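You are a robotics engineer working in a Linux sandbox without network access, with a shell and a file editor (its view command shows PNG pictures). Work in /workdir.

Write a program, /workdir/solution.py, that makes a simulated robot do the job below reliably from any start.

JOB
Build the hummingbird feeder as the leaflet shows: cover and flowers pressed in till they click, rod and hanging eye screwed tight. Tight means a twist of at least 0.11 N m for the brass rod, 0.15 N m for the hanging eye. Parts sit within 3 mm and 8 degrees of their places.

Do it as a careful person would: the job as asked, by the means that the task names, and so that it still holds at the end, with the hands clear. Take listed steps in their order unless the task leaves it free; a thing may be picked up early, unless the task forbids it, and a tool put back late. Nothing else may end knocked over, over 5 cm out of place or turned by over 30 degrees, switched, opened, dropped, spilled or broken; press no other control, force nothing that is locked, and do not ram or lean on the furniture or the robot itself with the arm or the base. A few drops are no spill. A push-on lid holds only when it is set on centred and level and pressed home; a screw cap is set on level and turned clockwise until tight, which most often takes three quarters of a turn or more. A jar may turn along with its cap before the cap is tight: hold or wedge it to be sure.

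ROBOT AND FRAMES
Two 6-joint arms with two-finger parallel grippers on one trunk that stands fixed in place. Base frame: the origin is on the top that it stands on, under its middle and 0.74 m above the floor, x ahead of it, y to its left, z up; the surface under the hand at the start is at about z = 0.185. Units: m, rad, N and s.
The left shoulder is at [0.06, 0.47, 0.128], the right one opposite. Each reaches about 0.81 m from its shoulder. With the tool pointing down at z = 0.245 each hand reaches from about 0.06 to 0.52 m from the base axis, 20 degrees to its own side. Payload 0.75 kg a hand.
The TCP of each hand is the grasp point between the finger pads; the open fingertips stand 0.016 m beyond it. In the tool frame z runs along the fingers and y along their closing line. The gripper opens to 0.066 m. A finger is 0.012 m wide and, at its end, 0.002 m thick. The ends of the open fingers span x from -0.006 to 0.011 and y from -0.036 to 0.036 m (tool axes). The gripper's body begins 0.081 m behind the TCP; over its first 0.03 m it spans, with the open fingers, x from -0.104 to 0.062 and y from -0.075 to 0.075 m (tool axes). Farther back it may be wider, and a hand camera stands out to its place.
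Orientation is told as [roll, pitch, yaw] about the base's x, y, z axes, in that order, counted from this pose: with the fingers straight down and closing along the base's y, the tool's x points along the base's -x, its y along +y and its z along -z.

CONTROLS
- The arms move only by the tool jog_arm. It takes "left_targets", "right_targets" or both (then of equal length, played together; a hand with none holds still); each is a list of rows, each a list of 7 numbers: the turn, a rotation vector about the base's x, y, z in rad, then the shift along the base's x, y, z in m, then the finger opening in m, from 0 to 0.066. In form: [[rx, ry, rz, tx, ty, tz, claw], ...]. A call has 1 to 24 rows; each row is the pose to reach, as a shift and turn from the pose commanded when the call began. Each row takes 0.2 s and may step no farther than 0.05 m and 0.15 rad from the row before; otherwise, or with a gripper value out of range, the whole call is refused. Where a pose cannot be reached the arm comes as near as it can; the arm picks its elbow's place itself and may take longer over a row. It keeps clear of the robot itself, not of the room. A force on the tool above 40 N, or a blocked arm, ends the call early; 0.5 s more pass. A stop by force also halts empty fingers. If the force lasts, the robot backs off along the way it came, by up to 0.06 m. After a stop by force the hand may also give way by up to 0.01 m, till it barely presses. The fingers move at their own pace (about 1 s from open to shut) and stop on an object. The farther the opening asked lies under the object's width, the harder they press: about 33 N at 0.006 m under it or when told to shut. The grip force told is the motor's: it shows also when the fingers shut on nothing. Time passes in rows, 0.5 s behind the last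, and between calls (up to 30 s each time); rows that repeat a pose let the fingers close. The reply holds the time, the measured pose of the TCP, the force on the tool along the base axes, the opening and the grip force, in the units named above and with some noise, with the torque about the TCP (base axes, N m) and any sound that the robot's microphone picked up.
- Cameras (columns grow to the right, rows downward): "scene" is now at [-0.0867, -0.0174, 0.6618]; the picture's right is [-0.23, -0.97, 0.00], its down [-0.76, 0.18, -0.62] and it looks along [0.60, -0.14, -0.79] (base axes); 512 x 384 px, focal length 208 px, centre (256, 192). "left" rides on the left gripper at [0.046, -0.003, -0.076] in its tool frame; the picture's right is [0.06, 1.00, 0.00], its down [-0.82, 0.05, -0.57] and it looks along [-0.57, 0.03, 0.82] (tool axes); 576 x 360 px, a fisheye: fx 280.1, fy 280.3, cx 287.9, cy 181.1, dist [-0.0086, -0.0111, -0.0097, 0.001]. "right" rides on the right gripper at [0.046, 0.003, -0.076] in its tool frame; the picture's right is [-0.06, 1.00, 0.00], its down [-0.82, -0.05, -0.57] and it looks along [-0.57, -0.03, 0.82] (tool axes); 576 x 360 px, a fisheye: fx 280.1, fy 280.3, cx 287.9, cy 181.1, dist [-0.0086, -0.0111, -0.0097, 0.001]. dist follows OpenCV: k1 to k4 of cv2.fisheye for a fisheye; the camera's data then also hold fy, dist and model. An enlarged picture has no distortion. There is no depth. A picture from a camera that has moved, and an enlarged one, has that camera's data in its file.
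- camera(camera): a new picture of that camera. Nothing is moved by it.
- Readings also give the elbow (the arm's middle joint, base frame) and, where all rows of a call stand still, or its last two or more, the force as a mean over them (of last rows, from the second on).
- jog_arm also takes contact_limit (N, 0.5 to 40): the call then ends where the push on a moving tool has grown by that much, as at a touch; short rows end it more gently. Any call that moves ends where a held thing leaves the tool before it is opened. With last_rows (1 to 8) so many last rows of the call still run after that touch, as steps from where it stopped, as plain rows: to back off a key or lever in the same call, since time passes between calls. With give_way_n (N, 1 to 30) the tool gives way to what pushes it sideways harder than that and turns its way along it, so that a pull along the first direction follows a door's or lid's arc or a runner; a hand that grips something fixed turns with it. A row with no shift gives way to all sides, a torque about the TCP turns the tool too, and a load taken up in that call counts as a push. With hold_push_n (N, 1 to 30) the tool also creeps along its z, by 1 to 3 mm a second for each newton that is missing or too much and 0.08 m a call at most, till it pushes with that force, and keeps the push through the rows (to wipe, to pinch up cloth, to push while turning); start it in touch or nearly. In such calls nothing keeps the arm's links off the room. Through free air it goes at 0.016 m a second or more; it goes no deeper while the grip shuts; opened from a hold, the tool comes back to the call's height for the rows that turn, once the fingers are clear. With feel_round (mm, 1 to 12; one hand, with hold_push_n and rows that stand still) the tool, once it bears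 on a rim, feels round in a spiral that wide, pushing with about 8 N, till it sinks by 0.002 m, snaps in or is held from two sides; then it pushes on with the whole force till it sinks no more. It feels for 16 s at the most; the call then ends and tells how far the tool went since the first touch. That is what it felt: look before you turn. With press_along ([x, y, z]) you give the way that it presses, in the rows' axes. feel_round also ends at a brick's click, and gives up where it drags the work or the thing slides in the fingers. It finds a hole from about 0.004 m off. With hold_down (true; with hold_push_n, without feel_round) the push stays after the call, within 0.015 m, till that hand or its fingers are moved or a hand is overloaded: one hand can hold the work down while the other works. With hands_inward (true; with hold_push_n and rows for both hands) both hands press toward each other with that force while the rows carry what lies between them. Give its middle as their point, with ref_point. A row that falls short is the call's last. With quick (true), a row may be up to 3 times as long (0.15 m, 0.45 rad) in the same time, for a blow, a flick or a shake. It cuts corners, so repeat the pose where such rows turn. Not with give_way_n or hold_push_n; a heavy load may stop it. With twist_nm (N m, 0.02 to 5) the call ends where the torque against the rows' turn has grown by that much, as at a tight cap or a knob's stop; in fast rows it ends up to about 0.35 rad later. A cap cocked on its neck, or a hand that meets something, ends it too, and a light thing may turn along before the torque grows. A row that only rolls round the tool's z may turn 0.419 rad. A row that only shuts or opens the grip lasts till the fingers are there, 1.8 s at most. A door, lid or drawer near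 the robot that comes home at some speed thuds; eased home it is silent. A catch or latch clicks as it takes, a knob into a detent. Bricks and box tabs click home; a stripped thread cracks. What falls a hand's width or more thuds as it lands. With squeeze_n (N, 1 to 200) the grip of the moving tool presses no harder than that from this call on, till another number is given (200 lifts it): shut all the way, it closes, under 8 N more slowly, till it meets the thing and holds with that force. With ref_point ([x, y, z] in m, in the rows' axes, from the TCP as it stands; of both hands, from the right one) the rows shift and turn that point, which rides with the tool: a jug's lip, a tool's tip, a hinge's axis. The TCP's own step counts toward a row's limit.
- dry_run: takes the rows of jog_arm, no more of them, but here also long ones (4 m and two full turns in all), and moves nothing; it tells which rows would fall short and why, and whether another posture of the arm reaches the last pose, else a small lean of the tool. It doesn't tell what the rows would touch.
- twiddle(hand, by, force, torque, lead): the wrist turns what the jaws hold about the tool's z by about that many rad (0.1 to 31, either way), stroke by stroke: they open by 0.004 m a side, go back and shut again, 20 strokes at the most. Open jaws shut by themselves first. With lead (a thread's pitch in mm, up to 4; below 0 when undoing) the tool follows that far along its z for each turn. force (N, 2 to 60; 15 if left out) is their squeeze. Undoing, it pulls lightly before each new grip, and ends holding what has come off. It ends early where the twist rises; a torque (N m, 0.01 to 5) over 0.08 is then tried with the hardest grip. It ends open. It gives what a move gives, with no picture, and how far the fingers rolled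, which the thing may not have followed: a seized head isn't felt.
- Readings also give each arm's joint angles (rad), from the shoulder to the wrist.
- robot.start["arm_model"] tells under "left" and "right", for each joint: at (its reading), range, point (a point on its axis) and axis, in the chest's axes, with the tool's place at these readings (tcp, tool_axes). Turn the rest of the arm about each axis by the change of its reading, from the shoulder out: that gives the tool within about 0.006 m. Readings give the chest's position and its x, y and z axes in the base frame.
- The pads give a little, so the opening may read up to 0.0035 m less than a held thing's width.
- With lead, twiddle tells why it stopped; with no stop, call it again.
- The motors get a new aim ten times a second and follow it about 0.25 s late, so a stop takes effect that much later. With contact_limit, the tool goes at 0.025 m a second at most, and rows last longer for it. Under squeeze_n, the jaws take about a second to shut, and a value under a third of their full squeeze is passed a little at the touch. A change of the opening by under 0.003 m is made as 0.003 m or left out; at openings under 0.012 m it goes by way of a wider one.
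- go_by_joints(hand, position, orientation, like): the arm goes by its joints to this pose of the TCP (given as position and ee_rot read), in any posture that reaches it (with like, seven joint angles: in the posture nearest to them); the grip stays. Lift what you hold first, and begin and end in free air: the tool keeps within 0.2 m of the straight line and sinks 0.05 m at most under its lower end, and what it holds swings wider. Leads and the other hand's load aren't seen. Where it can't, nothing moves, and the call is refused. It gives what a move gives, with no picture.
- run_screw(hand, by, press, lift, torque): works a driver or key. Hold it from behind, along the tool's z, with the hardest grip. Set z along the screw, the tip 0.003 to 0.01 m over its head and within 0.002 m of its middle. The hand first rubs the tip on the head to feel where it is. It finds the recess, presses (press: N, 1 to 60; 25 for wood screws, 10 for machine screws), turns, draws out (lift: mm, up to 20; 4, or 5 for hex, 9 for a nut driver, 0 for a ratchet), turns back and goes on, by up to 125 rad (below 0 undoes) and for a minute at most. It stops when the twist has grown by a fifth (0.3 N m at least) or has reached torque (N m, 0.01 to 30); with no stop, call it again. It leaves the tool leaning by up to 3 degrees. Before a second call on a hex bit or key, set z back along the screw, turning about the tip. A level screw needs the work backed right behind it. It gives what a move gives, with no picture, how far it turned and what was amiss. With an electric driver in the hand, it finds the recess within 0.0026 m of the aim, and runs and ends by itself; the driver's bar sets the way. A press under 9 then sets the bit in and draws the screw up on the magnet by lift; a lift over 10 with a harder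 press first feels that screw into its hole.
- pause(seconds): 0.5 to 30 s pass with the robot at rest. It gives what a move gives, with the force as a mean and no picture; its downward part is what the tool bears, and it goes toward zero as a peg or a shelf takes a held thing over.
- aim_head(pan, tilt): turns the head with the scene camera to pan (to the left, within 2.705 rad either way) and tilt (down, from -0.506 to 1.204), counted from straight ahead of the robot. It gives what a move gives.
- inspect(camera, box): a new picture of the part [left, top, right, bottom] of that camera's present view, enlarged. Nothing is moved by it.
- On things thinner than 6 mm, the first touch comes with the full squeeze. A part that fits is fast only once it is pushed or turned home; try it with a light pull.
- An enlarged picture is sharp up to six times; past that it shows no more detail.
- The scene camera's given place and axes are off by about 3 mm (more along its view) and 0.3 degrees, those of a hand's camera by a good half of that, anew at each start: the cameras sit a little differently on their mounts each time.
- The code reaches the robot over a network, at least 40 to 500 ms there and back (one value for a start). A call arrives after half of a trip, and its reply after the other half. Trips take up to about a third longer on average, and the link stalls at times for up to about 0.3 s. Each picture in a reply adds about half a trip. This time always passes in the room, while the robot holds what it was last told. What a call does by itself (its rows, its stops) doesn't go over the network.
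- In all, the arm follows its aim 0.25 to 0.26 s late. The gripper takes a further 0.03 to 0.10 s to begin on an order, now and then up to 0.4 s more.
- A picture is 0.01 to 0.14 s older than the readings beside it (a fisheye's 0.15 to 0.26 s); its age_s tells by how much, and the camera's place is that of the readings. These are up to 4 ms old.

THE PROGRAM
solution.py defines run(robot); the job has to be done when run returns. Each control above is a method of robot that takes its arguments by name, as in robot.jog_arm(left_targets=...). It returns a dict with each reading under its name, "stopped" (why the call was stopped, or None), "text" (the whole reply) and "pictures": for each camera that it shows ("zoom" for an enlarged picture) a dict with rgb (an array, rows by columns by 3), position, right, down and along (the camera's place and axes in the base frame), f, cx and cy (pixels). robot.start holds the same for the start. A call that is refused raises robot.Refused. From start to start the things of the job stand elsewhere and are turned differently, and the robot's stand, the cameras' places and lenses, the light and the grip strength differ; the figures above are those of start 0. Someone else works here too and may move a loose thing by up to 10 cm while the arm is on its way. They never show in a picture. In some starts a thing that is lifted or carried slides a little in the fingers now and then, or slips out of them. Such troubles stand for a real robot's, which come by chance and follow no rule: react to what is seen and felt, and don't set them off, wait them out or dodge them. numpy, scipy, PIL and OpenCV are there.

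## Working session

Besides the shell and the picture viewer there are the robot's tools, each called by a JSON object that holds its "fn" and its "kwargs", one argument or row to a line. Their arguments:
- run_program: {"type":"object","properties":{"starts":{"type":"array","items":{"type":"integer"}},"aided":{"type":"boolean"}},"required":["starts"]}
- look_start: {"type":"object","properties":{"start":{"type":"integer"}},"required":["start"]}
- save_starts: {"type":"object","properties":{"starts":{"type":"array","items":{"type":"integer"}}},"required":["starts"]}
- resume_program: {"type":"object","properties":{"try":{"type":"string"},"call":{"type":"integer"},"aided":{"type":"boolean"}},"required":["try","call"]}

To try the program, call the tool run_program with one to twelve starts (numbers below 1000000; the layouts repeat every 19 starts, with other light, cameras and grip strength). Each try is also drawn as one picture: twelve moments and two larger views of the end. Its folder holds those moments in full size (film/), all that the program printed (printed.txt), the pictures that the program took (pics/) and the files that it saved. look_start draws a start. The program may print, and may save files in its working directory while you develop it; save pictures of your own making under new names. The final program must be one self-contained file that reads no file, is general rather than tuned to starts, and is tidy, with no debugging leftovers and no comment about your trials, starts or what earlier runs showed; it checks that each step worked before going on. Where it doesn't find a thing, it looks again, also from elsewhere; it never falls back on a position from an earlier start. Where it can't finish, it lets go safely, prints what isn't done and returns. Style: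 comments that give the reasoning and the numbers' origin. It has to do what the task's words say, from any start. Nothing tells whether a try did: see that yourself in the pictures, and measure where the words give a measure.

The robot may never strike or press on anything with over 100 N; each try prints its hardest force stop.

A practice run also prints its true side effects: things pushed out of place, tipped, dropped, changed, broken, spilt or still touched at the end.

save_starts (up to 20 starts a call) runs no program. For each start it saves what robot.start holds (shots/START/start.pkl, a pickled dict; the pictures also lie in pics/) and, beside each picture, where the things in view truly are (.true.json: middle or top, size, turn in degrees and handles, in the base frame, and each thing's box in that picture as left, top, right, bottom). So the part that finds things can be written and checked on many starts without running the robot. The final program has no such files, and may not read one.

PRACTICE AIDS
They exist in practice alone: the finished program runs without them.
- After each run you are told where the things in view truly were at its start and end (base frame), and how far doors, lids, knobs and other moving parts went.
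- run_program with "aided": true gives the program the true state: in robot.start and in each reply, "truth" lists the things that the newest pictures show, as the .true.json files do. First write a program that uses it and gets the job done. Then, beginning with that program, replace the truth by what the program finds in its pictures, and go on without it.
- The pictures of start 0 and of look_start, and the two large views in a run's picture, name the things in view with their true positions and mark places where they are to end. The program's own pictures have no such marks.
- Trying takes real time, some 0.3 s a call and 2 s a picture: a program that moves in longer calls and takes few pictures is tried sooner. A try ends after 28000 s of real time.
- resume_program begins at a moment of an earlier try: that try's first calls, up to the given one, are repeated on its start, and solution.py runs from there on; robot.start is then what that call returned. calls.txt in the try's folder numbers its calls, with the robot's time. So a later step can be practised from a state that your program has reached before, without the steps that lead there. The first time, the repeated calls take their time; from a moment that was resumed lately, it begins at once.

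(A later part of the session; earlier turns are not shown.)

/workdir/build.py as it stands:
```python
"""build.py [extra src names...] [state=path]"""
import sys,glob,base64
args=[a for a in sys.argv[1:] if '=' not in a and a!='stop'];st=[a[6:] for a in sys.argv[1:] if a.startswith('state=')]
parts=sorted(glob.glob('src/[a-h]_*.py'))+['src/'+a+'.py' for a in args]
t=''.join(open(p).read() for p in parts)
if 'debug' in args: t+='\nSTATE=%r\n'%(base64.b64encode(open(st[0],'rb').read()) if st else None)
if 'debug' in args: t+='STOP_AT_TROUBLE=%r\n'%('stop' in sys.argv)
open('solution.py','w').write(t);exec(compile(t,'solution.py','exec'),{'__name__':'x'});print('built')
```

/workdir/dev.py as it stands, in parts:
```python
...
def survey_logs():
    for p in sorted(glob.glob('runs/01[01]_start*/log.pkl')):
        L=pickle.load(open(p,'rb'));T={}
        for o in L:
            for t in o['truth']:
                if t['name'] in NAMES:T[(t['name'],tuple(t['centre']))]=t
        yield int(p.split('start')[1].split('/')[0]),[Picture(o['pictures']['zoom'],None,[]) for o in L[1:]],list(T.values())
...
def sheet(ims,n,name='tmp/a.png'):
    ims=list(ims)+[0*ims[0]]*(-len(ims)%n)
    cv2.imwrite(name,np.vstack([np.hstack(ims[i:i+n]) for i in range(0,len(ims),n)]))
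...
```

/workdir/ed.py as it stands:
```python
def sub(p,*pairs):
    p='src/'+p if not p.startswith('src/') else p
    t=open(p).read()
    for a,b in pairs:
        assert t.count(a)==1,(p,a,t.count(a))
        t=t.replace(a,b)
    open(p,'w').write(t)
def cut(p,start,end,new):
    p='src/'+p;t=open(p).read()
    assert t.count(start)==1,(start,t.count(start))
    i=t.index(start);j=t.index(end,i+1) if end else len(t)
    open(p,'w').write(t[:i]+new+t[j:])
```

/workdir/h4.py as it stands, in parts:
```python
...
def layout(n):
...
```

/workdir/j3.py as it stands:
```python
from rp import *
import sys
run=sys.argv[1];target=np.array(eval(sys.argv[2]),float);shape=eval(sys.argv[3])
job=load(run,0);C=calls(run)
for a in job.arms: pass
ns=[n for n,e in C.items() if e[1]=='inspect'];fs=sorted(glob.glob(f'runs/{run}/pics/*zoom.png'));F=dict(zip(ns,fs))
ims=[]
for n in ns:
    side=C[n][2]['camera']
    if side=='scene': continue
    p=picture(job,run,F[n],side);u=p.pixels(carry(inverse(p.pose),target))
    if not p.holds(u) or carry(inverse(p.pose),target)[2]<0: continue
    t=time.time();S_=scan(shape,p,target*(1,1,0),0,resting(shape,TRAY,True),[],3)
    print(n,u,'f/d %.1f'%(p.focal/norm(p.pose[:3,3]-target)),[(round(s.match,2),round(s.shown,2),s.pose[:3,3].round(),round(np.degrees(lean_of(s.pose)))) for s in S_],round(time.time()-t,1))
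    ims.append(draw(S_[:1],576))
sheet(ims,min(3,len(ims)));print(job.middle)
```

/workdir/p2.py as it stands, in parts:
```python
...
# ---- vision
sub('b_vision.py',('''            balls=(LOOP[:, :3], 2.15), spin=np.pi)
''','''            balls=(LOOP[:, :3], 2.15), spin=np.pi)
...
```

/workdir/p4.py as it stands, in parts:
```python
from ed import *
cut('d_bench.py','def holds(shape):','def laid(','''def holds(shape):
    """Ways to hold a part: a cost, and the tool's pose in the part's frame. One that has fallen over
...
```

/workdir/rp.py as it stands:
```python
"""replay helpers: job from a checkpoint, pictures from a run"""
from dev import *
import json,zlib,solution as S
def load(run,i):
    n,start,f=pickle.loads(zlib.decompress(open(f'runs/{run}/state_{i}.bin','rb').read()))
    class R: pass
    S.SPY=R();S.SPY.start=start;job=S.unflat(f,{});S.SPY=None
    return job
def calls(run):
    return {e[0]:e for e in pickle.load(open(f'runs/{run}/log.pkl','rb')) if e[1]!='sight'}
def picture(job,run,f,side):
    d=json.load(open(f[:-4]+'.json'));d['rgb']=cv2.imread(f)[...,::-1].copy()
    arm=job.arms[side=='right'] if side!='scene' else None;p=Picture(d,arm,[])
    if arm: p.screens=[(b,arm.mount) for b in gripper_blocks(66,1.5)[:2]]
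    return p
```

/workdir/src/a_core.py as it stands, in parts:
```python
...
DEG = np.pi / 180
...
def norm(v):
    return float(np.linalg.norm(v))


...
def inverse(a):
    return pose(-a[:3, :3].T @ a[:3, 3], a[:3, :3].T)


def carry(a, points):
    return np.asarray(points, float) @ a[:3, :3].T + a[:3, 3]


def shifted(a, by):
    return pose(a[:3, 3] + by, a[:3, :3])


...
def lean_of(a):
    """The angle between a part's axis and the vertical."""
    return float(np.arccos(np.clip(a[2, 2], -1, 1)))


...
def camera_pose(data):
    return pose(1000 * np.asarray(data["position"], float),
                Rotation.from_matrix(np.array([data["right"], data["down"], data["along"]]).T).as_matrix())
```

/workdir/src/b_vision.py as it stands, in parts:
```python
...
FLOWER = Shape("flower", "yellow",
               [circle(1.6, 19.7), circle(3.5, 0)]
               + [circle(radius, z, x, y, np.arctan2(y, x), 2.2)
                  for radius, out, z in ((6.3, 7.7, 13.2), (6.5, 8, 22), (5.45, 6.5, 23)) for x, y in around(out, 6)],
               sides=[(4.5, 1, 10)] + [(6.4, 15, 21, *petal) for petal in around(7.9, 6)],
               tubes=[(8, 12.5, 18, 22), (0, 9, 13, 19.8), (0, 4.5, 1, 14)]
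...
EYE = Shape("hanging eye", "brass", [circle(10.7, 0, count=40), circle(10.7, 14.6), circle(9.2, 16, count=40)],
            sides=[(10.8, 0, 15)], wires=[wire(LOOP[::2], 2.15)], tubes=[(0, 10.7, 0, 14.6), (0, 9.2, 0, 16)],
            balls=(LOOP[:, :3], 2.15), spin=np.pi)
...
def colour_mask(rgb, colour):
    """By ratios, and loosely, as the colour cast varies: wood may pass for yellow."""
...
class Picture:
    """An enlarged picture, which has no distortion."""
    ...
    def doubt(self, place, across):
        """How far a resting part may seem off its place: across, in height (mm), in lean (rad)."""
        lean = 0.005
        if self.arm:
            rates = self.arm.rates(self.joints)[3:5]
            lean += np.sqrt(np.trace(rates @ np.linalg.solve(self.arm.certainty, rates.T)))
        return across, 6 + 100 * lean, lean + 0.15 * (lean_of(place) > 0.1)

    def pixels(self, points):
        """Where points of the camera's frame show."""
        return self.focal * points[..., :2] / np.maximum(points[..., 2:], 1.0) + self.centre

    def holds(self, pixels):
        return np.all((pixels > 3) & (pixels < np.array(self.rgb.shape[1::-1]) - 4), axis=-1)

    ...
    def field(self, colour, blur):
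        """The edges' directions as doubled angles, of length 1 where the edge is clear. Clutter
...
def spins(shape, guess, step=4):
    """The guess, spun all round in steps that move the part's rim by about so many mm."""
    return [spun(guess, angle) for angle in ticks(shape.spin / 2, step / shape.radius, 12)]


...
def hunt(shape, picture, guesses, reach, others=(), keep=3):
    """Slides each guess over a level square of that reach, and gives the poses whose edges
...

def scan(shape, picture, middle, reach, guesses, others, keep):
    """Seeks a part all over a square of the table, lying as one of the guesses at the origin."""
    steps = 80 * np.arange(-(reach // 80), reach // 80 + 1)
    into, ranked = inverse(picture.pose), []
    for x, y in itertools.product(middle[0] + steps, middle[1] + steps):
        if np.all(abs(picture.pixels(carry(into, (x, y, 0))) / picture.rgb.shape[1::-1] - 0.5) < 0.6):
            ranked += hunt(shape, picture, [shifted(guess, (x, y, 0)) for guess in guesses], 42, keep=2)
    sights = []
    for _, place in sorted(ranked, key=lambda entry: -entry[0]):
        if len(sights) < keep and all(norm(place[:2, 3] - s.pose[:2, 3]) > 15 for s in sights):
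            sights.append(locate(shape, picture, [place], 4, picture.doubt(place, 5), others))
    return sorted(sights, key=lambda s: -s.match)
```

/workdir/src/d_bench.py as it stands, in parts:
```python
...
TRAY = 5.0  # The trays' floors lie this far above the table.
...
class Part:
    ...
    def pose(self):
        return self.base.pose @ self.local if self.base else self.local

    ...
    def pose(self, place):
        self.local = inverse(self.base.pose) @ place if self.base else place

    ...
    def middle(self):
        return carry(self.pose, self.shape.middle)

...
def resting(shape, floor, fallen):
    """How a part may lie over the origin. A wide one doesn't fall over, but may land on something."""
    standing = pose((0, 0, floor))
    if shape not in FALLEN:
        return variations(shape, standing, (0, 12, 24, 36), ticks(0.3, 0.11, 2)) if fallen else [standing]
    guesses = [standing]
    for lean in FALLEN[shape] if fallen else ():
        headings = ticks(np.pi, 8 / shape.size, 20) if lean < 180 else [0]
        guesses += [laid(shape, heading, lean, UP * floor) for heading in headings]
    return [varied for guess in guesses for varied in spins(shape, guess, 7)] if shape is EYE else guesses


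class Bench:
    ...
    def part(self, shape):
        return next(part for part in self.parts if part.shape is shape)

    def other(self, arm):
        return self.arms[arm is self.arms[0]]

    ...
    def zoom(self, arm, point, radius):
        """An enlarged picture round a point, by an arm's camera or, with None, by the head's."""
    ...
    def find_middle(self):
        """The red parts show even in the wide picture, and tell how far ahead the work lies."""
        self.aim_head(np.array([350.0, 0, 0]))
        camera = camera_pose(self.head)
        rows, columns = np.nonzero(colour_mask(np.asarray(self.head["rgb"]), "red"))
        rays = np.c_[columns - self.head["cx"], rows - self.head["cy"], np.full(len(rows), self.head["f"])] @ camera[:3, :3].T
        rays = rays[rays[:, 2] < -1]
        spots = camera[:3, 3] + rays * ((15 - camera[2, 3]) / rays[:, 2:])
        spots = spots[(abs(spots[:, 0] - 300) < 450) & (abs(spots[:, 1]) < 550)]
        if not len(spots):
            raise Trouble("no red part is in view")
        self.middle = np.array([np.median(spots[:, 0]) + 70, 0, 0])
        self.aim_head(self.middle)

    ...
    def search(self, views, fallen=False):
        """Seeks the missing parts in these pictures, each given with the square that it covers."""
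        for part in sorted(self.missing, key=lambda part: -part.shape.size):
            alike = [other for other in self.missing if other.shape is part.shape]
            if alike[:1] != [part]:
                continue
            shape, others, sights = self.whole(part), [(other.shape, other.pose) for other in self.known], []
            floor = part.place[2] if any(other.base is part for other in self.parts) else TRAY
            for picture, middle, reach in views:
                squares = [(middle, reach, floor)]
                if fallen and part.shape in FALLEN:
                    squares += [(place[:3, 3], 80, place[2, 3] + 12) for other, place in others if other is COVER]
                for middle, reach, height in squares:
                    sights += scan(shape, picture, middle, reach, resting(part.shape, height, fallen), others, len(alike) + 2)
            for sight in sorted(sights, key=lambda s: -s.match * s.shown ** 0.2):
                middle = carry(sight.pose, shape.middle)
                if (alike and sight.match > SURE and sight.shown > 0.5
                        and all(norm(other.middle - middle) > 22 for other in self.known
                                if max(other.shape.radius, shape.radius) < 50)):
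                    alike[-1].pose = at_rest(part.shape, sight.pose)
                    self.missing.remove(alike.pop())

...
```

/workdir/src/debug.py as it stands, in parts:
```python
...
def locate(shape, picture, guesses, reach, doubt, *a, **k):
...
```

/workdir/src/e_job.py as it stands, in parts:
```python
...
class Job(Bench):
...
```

View /workdir/tmp/a.png

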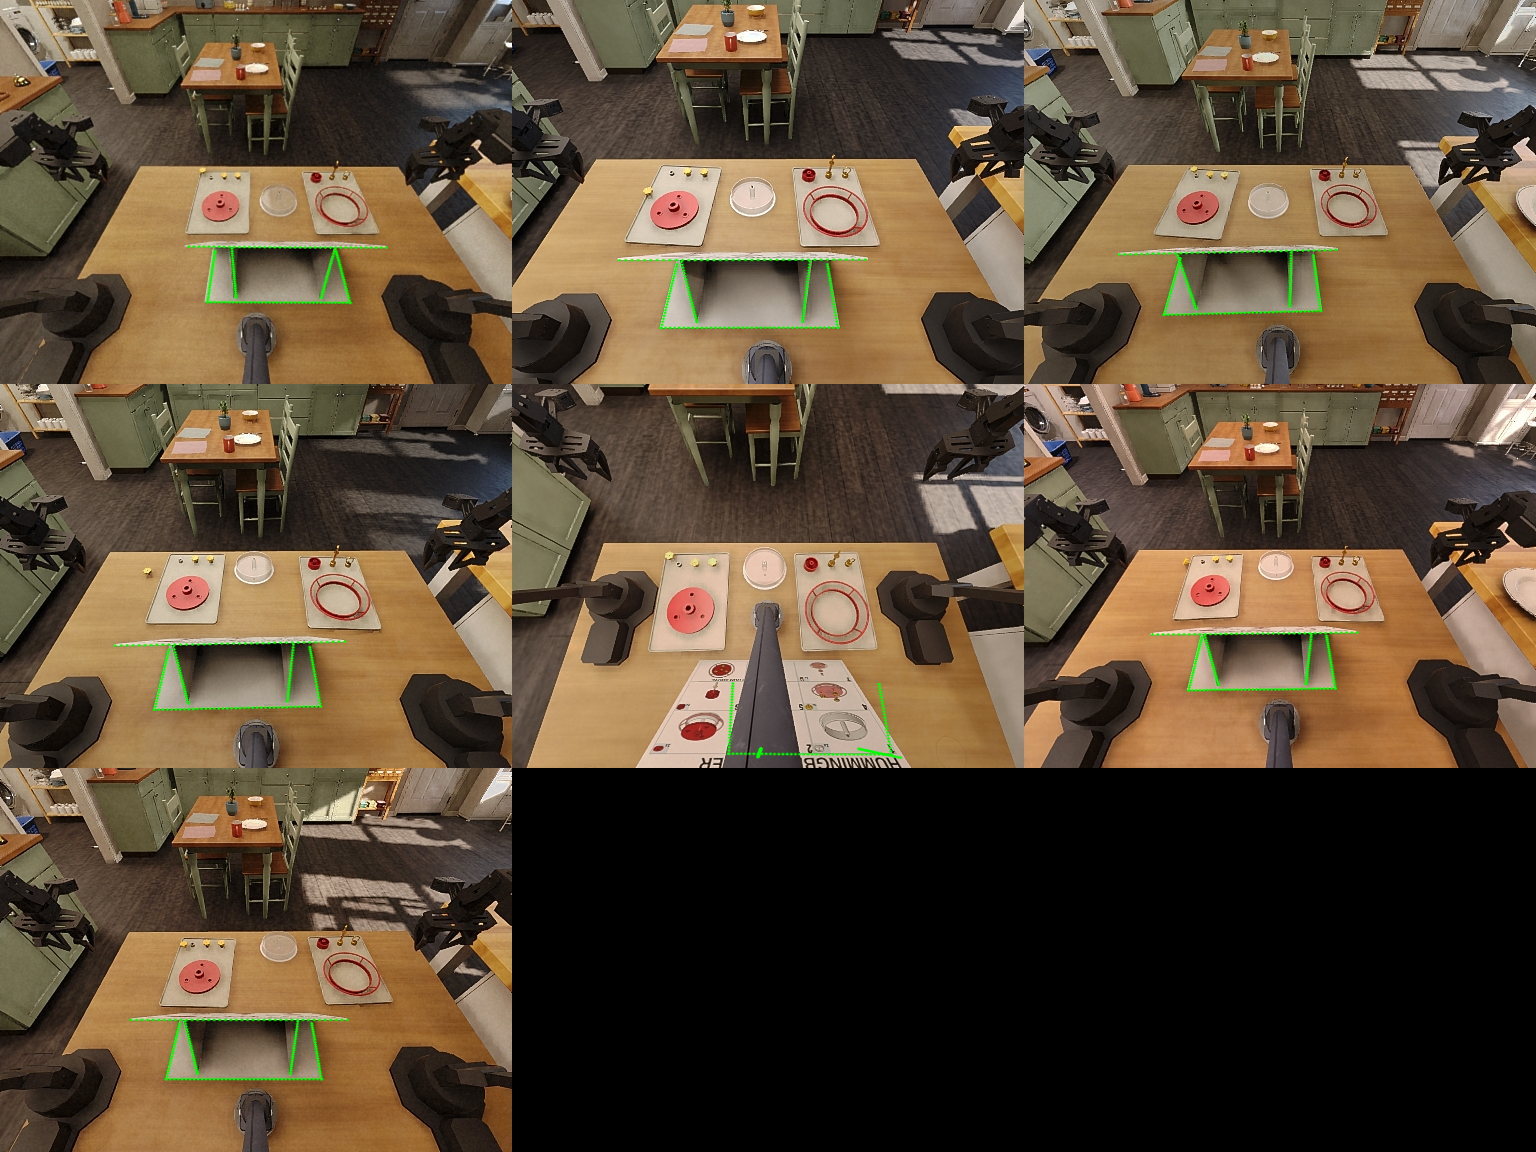

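```bash
cd /workdir && sed -i 's/    ims.append(draw(S_\[:1\],576))/    if S_: ims.append(draw(S_[:1],576))/' j3.py && python3 j3.py 041_start28 586,403,10 FLOWER
```

```text
30 [327.4  303.08] f/d 2.0 [(np.float64(0.43), 1.0, array([548., 422.,  16.]), 90), (np.float64(0.31), 1.0, array([541., 376.,  20.]), 96)] 0.8
31 [383.34 491.21] f/d 1.4 [(np.float64(0.43), 1.0, array([544., 423.,  24.]), 91), (np.float64(0.34), 1.0, array([539., 376.,  19.]), 97)] 0.7
35 [  3.14 465.2 ] f/d 1.3 [] 0.0
[489.64   0.     0.  ]
```

View /workdir/tmp/a.png

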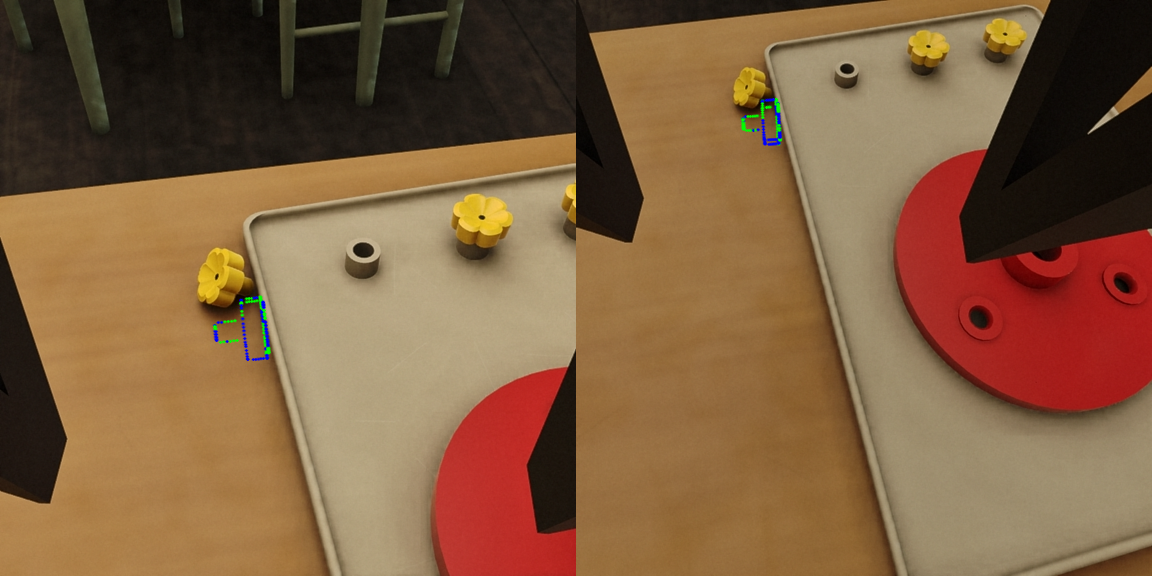

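```bash
cd /workdir && cat > j4.py <<'E'
from rp import *
run='041_start28';job=load(run,0);C=calls(run);target=np.array([586,403,10.])
ns=[n for n,e in C.items() if e[1]=='inspect'];fs=sorted(glob.glob(f'runs/{run}/pics/*zoom.png'));F=dict(zip(ns,fs))
for n in (30,31):
    p=picture(job,run,F[n],'left')
    G=resting(FLOWER,TRAY,True);G3=[v for g in G for v in spins(FLOWER,g,7)]
    for GG in (G,G3):
        t=time.time();H=hunt(FLOWER,p,[shifted(g,(586,403,0)) for g in GG],42,keep=300)
        out=[]
        for sc,pl in H:
            m=carry(pl,FLOWER.middle)
            if all(norm(m-o[1])>12 for o in out): out.append((sc,m,lean_of(pl)/DEG,pl))
        print(n,len(GG),'%.1fs'%(time.time()-t),[('%.2f'%a,b.round(),round(c),'%.2f'%locate(FLOWER,p,[pl],4,p.doubt(pl,5)).match) for a,b,c,pl in out[:5]])
    rgb=cv2.GaussianBlur(p.rgb.astype('f'),(0,0),.8);r,g,b=rgb.transpose(2,0,1)+1
    cv2.imwrite(f'tmp/b{n}.png',np.hstack([np.clip(255*(1-b/g),0,255),colour_mask(p.rgb,'yellow')*255,np.linalg.norm(p.field('yellow',1.0),axis=2)*255]).astype('uint8')[::-1,::-1])
E
python3 j4.py
```

```text
30 32 0.2s [('0.30', array([544., 412.,  19.]), 90, '0.43'), ('0.29', array([544., 388.,  19.]), 90, '0.31'), ('0.25', array([589., 391.,  19.]), 90, '0.31'), ('0.24', array([595., 412.,  19.]), 90, '0.37'), ('0.23', array([583., 418.,  15.]), 53, '0.42')]
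30 96 0.3s [('0.30', array([544., 412.,  19.]), 90, '0.43'), ('0.29', array([544., 388.,  19.]), 90, '0.31'), ('0.25', array([589., 391.,  19.]), 90, '0.31'), ('0.24', array([592., 412.,  19.]), 90, '0.33'), ('0.24', array([577., 412.,  15.]), 53, '0.89')]
31 32 0.1s [('0.34', array([544., 412.,  19.]), 90, '0.43'), ('0.33', array([544., 388.,  19.]), 90, '0.34'), ('0.28', array([589., 391.,  19.]), 90, '0.34'), ('0.28', array([583., 418.,  15.]), 53, '0.47'), ('0.27', array([571., 415.,  16.]), 0, '0.42')]
31 96 0.3s [('0.34', array([544., 412.,  19.]), 90, '0.43'), ('0.33', array([544., 388.,  19.]), 90, '0.34'), ('0.29', array([583., 415.,  15.]), 53, '0.43'), ('0.28', array([589., 391.,  19.]), 90, '0.34'), ('0.27', array([571., 415.,  16.]), 0, '0.42')]
```

View /workdir/tmp/b30.png

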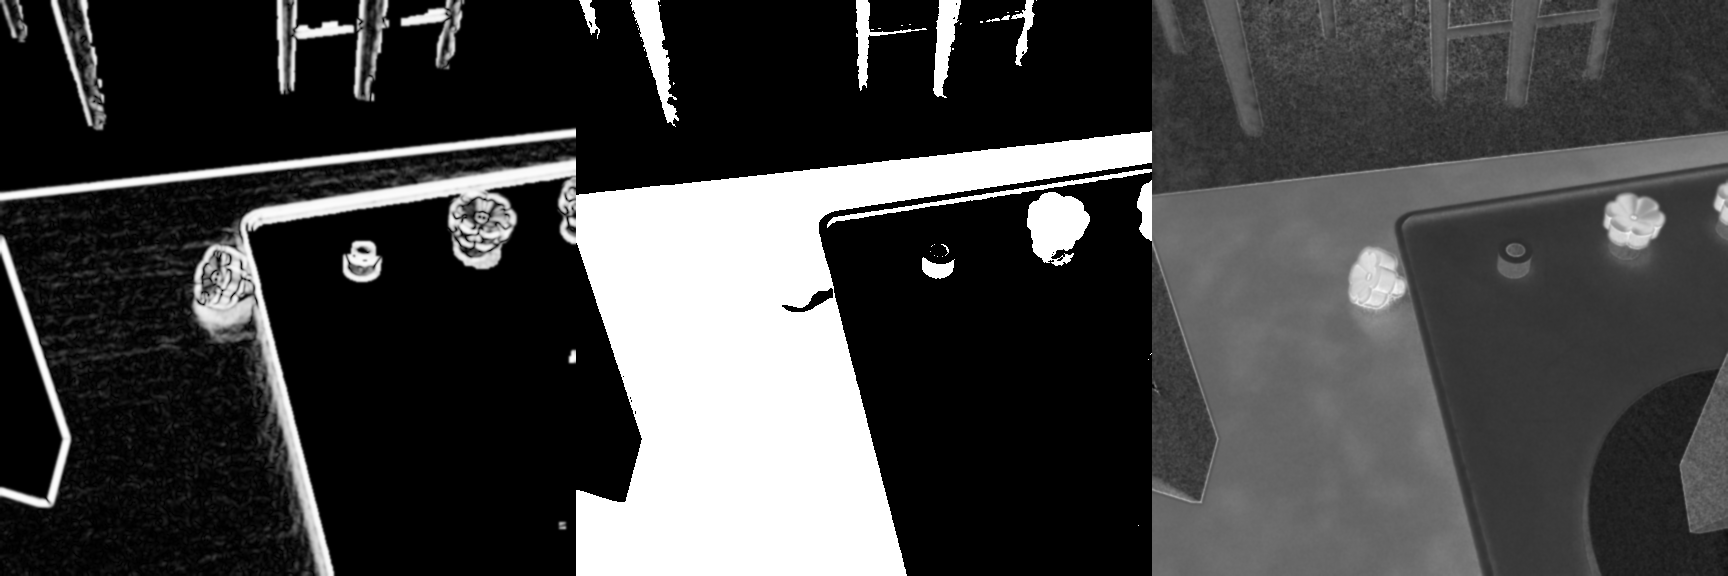

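```bash
cd /workdir && cat > j5.py <<'E'
from rp import *
def vivid(rgb):
    r,g,b=cv2.GaussianBlur(rgb.astype('f'),(0,0),.8).transpose(2,0,1)+4
    sat=np.clip(255*(1-b/g),0,255).astype('uint8')
    return sat
ims=[]
for f in [sorted(glob.glob('runs/041_start28/pics/*zoom.png'))[i] for i in (0,2,15,17)]+[sorted(glob.glob(f'runs/{r}/pics/*zoom.png'))[2] for r in('040_start2','040_start11')]:
    im=cv2.imread(f);s_=vivid(im[...,::-1]);print(f,np.percentile(s_,[50,80,95,99.5]))
    ims+=[cv2.resize(im,(384,384)),cv2.resize(cv2.applyColorMap(s_,cv2.COLORMAP_TURBO),(384,384))]
sheet(ims,4)
E
python3 j5.py
```

```text
runs/041_start28/pics/013_zoom.png [ 63. 123. 128. 142.]
runs/041_start28/pics/015_zoom.png [ 59. 107. 114. 156.]
runs/041_start28/pics/053_zoom.png [ 68. 106. 112. 117.]
runs/041_start28/pics/059_zoom.png [ 59.  89. 114. 186.]
runs/040_start2/pics/015_zoom.png [ 49.  92.  98. 125.]
runs/040_start11/pics/015_zoom.png [ 78. 111. 118. 160.]
```

View /workdir/tmp/a.png

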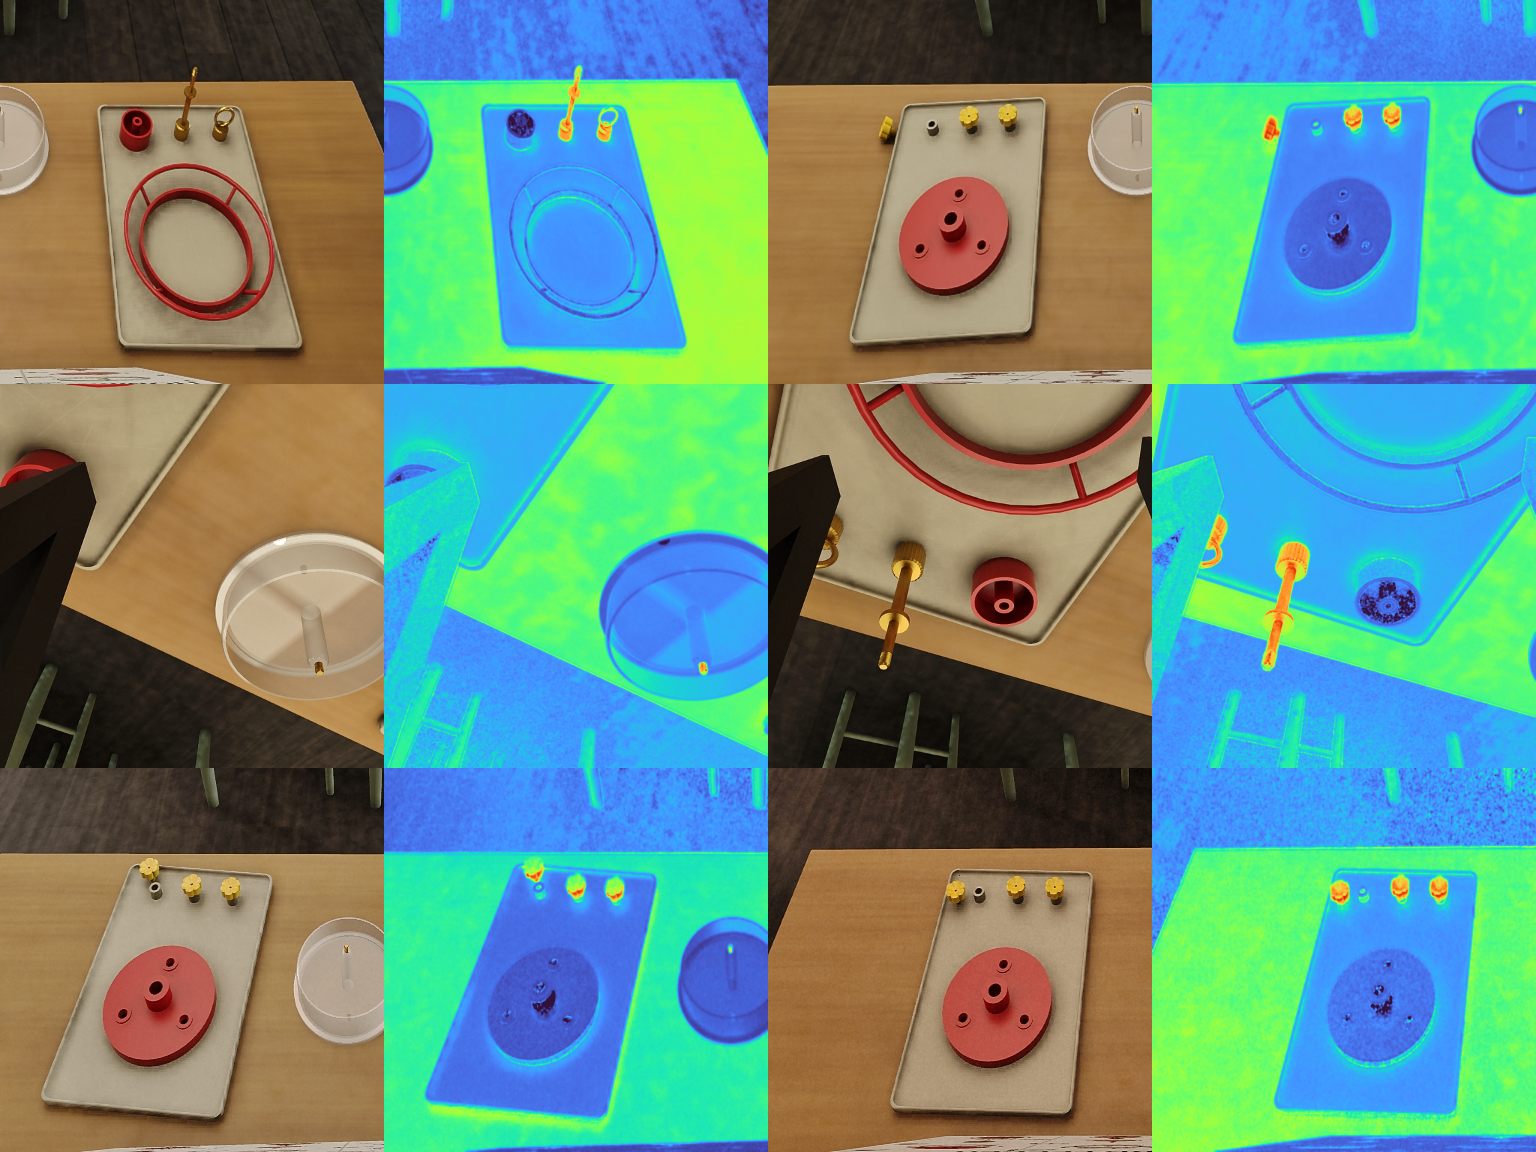

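```bash
cd /workdir && cat > p5.py <<'E'
from ed import *
cut('b_vision.py','def scan(',None,'''def patches(picture):
    """Rays to the patches whose yellow is clearly fuller than the wood's: flowers and brass."""
    _, green, blue = picture.smooth.transpose(2, 0, 1) + 4
    fullness = (1 - blue / green) * (green > 25)
    mask = cv2.GaussianBlur(np.float32(fullness > np.percentile(fullness, 95) + 0.07), (0, 0), 2.5) > 0.3
    _, _, extents, middles = cv2.connectedComponentsWithStats(np.uint8(mask))
    return picture.rays(middles[1:][extents[1:, cv2.CC_STAT_AREA] > 80])


def scan(shape, picture, middle, reach, guesses, others):
    """Sights of a part within a square of the table, lying as one of the guesses does at the origin."""
    camera, found = picture.pose, []
    if shape.colour in ("yellow", "brass"):
        heights = np.array([carry(guess, shape.middle)[2] for guess in guesses])
        for ray in patches(picture):
            spots = (camera[:3, 3] + np.outer(heights - camera[2, 3], ray / ray[2])) * (1, 1, 0)
            if ray[2] < 0 and abs(spots[0] - middle)[:2].max() < reach + 42:
                found += hunt(shape, picture, list(map(shifted, guesses, spots)), 6 + 0.4 * shape.size, keep=4)
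    else:
        steps, ranked = 80 * np.arange(-(reach // 80), reach // 80 + 1), []
        for spot in itertools.product(middle[0] + steps, middle[1] + steps, [0]):
            if np.all(abs(picture.pixels(carry(inverse(camera), spot)) / picture.rgb.shape[1::-1] - 0.5) < 0.6):
                ranked += hunt(shape, picture, [shifted(guess, spot) for guess in guesses], 42, keep=2)
        for score, place in sorted(ranked, key=lambda entry: -entry[0]):
            if len(found) < 4 and all(norm(place[:3, 3] - other[:3, 3]) > 15 for _, other in found):
                found.append((score, place))
    return [locate(shape, picture, [place], 4, picture.doubt(place, 5), others) for _, place in found]
''')
sub('b_vision.py',('''    def holds(self, pixels):
''','''    def rays(self, pixels):
        return np.c_[pixels - self.centre, np.full(len(pixels), self.focal)] @ self.pose[:3, :3].T

    def holds(self, pixels):
'''))
sub('d_bench.py',
("resting(part.shape, height, fallen), others, len(alike) + 2)","resting(part.shape, height, fallen), others)"),
("    return [varied for guess in guesses for varied in spins(shape, guess, 7)] if shape is EYE else guesses\n","    return [varied for guess in guesses for varied in spins(shape, guess, 6)]\n"),
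('''        camera = camera_pose(self.head)
        rows, columns = np.nonzero(colour_mask(np.asarray(self.head["rgb"]), "red"))
        rays = np.c_[columns - self.head["cx"], rows - self.head["cy"], np.full(len(rows), self.head["f"])] @ camera[:3, :3].T
        rays = rays[rays[:, 2] < -1]
''','''        picture = Picture(self.head, None, [])
        camera, rays = picture.pose, picture.rays(np.argwhere(colour_mask(picture.rgb, "red").T))
        rays = rays[rays[:, 2] < -1]
'''))
E
python3 p5.py && python3 build.py debug full stop && sed -i 's/resting(shape,TRAY,True),\[\],3)/resting(shape,TRAY,True),[]);S_.sort(key=lambda s:-s.match)/; s/(round(s.match,2),round/(round(float(s.match),2),round/' j3.py && python3 j3.py 041_start28 586,403,10 FLOWER
cat > j6.py <<'E'
"""head search on logged survey pictures"""
from dev import *
from h4 import layout
import json
def head_pics(run):
    fs=[f for f in sorted(glob.glob(f'runs/{run}/pics/*zoom.png'))[:3]]
    out=[]
    for f in fs:
        d=json.load(open(f[:-4]+'.json'));d['rgb']=cv2.imread(f)[...,::-1].copy();out.append(Picture(d,None,[]))
    return out
sets=[(n,P) for n,P,T in survey_logs()]+[(int(r.split('start')[1])%19,head_pics(r)) for r in ['040_start0','038_start1','040_start2','040_start3','040_start4','040_start9','040_start11','041_start28']]
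for n,P in sets:
    true=layout(n)
    class R: start=pickle.load(open(f'shots/{n}/start.pkl','rb'))
    job=Job(R);mid=np.array([np.median([true.ring.place[0],true.cover.place[0]])+70,0,0]);t=time.time()
    def spot(p):
        r=p.rays(np.array([[288.,288]]))[0];return p.pose[:3,3]-r*p.pose[2,3]/r[2]
    job.search([(p,spot(p),250) for p in P])
    err=[(p.shape.name.split()[-1],round(min([norm(q.place-p.place) for q in true.parts if q.shape is p.shape] or [-1]))) for p in job.known]
    print(n,' '.join('%s:%d'%e for e in err),'| missing',[p.shape.name for p in job.missing],'%.0fs'%(time.time()-t),flush=True)
E
timeout 560 python3 j6.py
```

```text
built
30 [327.4  303.08] f/d 2.0 [(0.9, 1.0, array([579., 403.,   6.]), 50), (0.88, 1.0, array([579., 403.,   6.]), 50), (0.43, 1.0, array([592., 416.,   3.]), 46), (0.41, 1.01, array([594., 414.,   4.]), 50)] 1.2
31 [383.34 491.21] f/d 1.4 [(0.85, 1.0, array([580., 403.,   6.]), 51), (0.84, 1.0, array([580., 403.,   6.]), 51), (0.51, 0.97, array([599., 416.,  -5.]), 43), (0.46, 0.99, array([596., 416.,   0.]), 46)] 1.5
35 [  3.14 465.2 ] f/d 1.3 [] 0.1
[489.64   0.     0.  ]
0 basin:5 ring:5 cover:5 flower:9 flower:7 flower:7 rod:20 cup:13 eye:11 | missing [] 27s
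1 basin:6 ring:3 cover:7 flower:9 flower:6 flower:6 rod:4 cup:5 eye:8 | missing [] 30s
2 basin:5 ring:5 cover:6 flower:6 flower:6 rod:11 cup:13 eye:7 | missing ['flower'] 31s
3 basin:6 ring:9 cover:6 flower:13 flower:9 flower:4 rod:11 cup:14 eye:7 | missing [] 30s
4 basin:7 ring:8 cover:7 flower:3 flower:5 flower:3 rod:11 cup:15 eye:8 | missing [] 37s
5 basin:7 ring:10 cover:8 flower:10 flower:7 rod:12 cup:14 eye:9 | missing ['flower'] 31s
6 basin:5 ring:4 cover:2 flower:3 flower:4 flower:5 rod:7 cup:11 eye:12 | missing [] 37s
7 basin:6 ring:5 cover:6 flower:8 rod:6 cup:12 eye:13 | missing ['flower', 'flower'] 38s
8 basin:9 ring:6 cover:6 rod:5 cup:5 eye:4 | missing ['flower', 'flower', 'flower'] 28s
10 basin:8 ring:10 cover:9 flower:4 rod:15 cup:13 eye:13 | missing ['flower', 'flower'] 31s
12 basin:3 ring:6 cover:6 flower:5 flower:7 rod:12 cup:11 eye:17 | missing ['flower'] 36s
14 basin:8 ring:11 cover:9 flower:8 rod:19 cup:16 eye:21 | missing ['flower', 'flower'] 26s
15 basin:2 ring:4 cover:4 flower:6 flower:16 flower:9 rod:7 cup:11 eye:2 | missing [] 38s
9 basin:6 ring:5 cover:6 rod:6 cup:5 eye:6 | missing ['flower', 'flower', 'flower'] 33s
0 basin:5 ring:5 cover:5 flower:7 flower:6 flower:7 rod:18 cup:11 eye:16 | missing [] 30s
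1 basin:6 ring:3 cover:7 flower:7 flower:10 flower:11 rod:6 cup:4 eye:9 | missing [] 31s
2 basin:5 ring:6 cover:5 flower:5 flower:9 rod:8 cup:9 eye:10 | missing ['flower'] 35s
```

```bash
cd /workdir && python3 build.py debug full
```

```text
built
```

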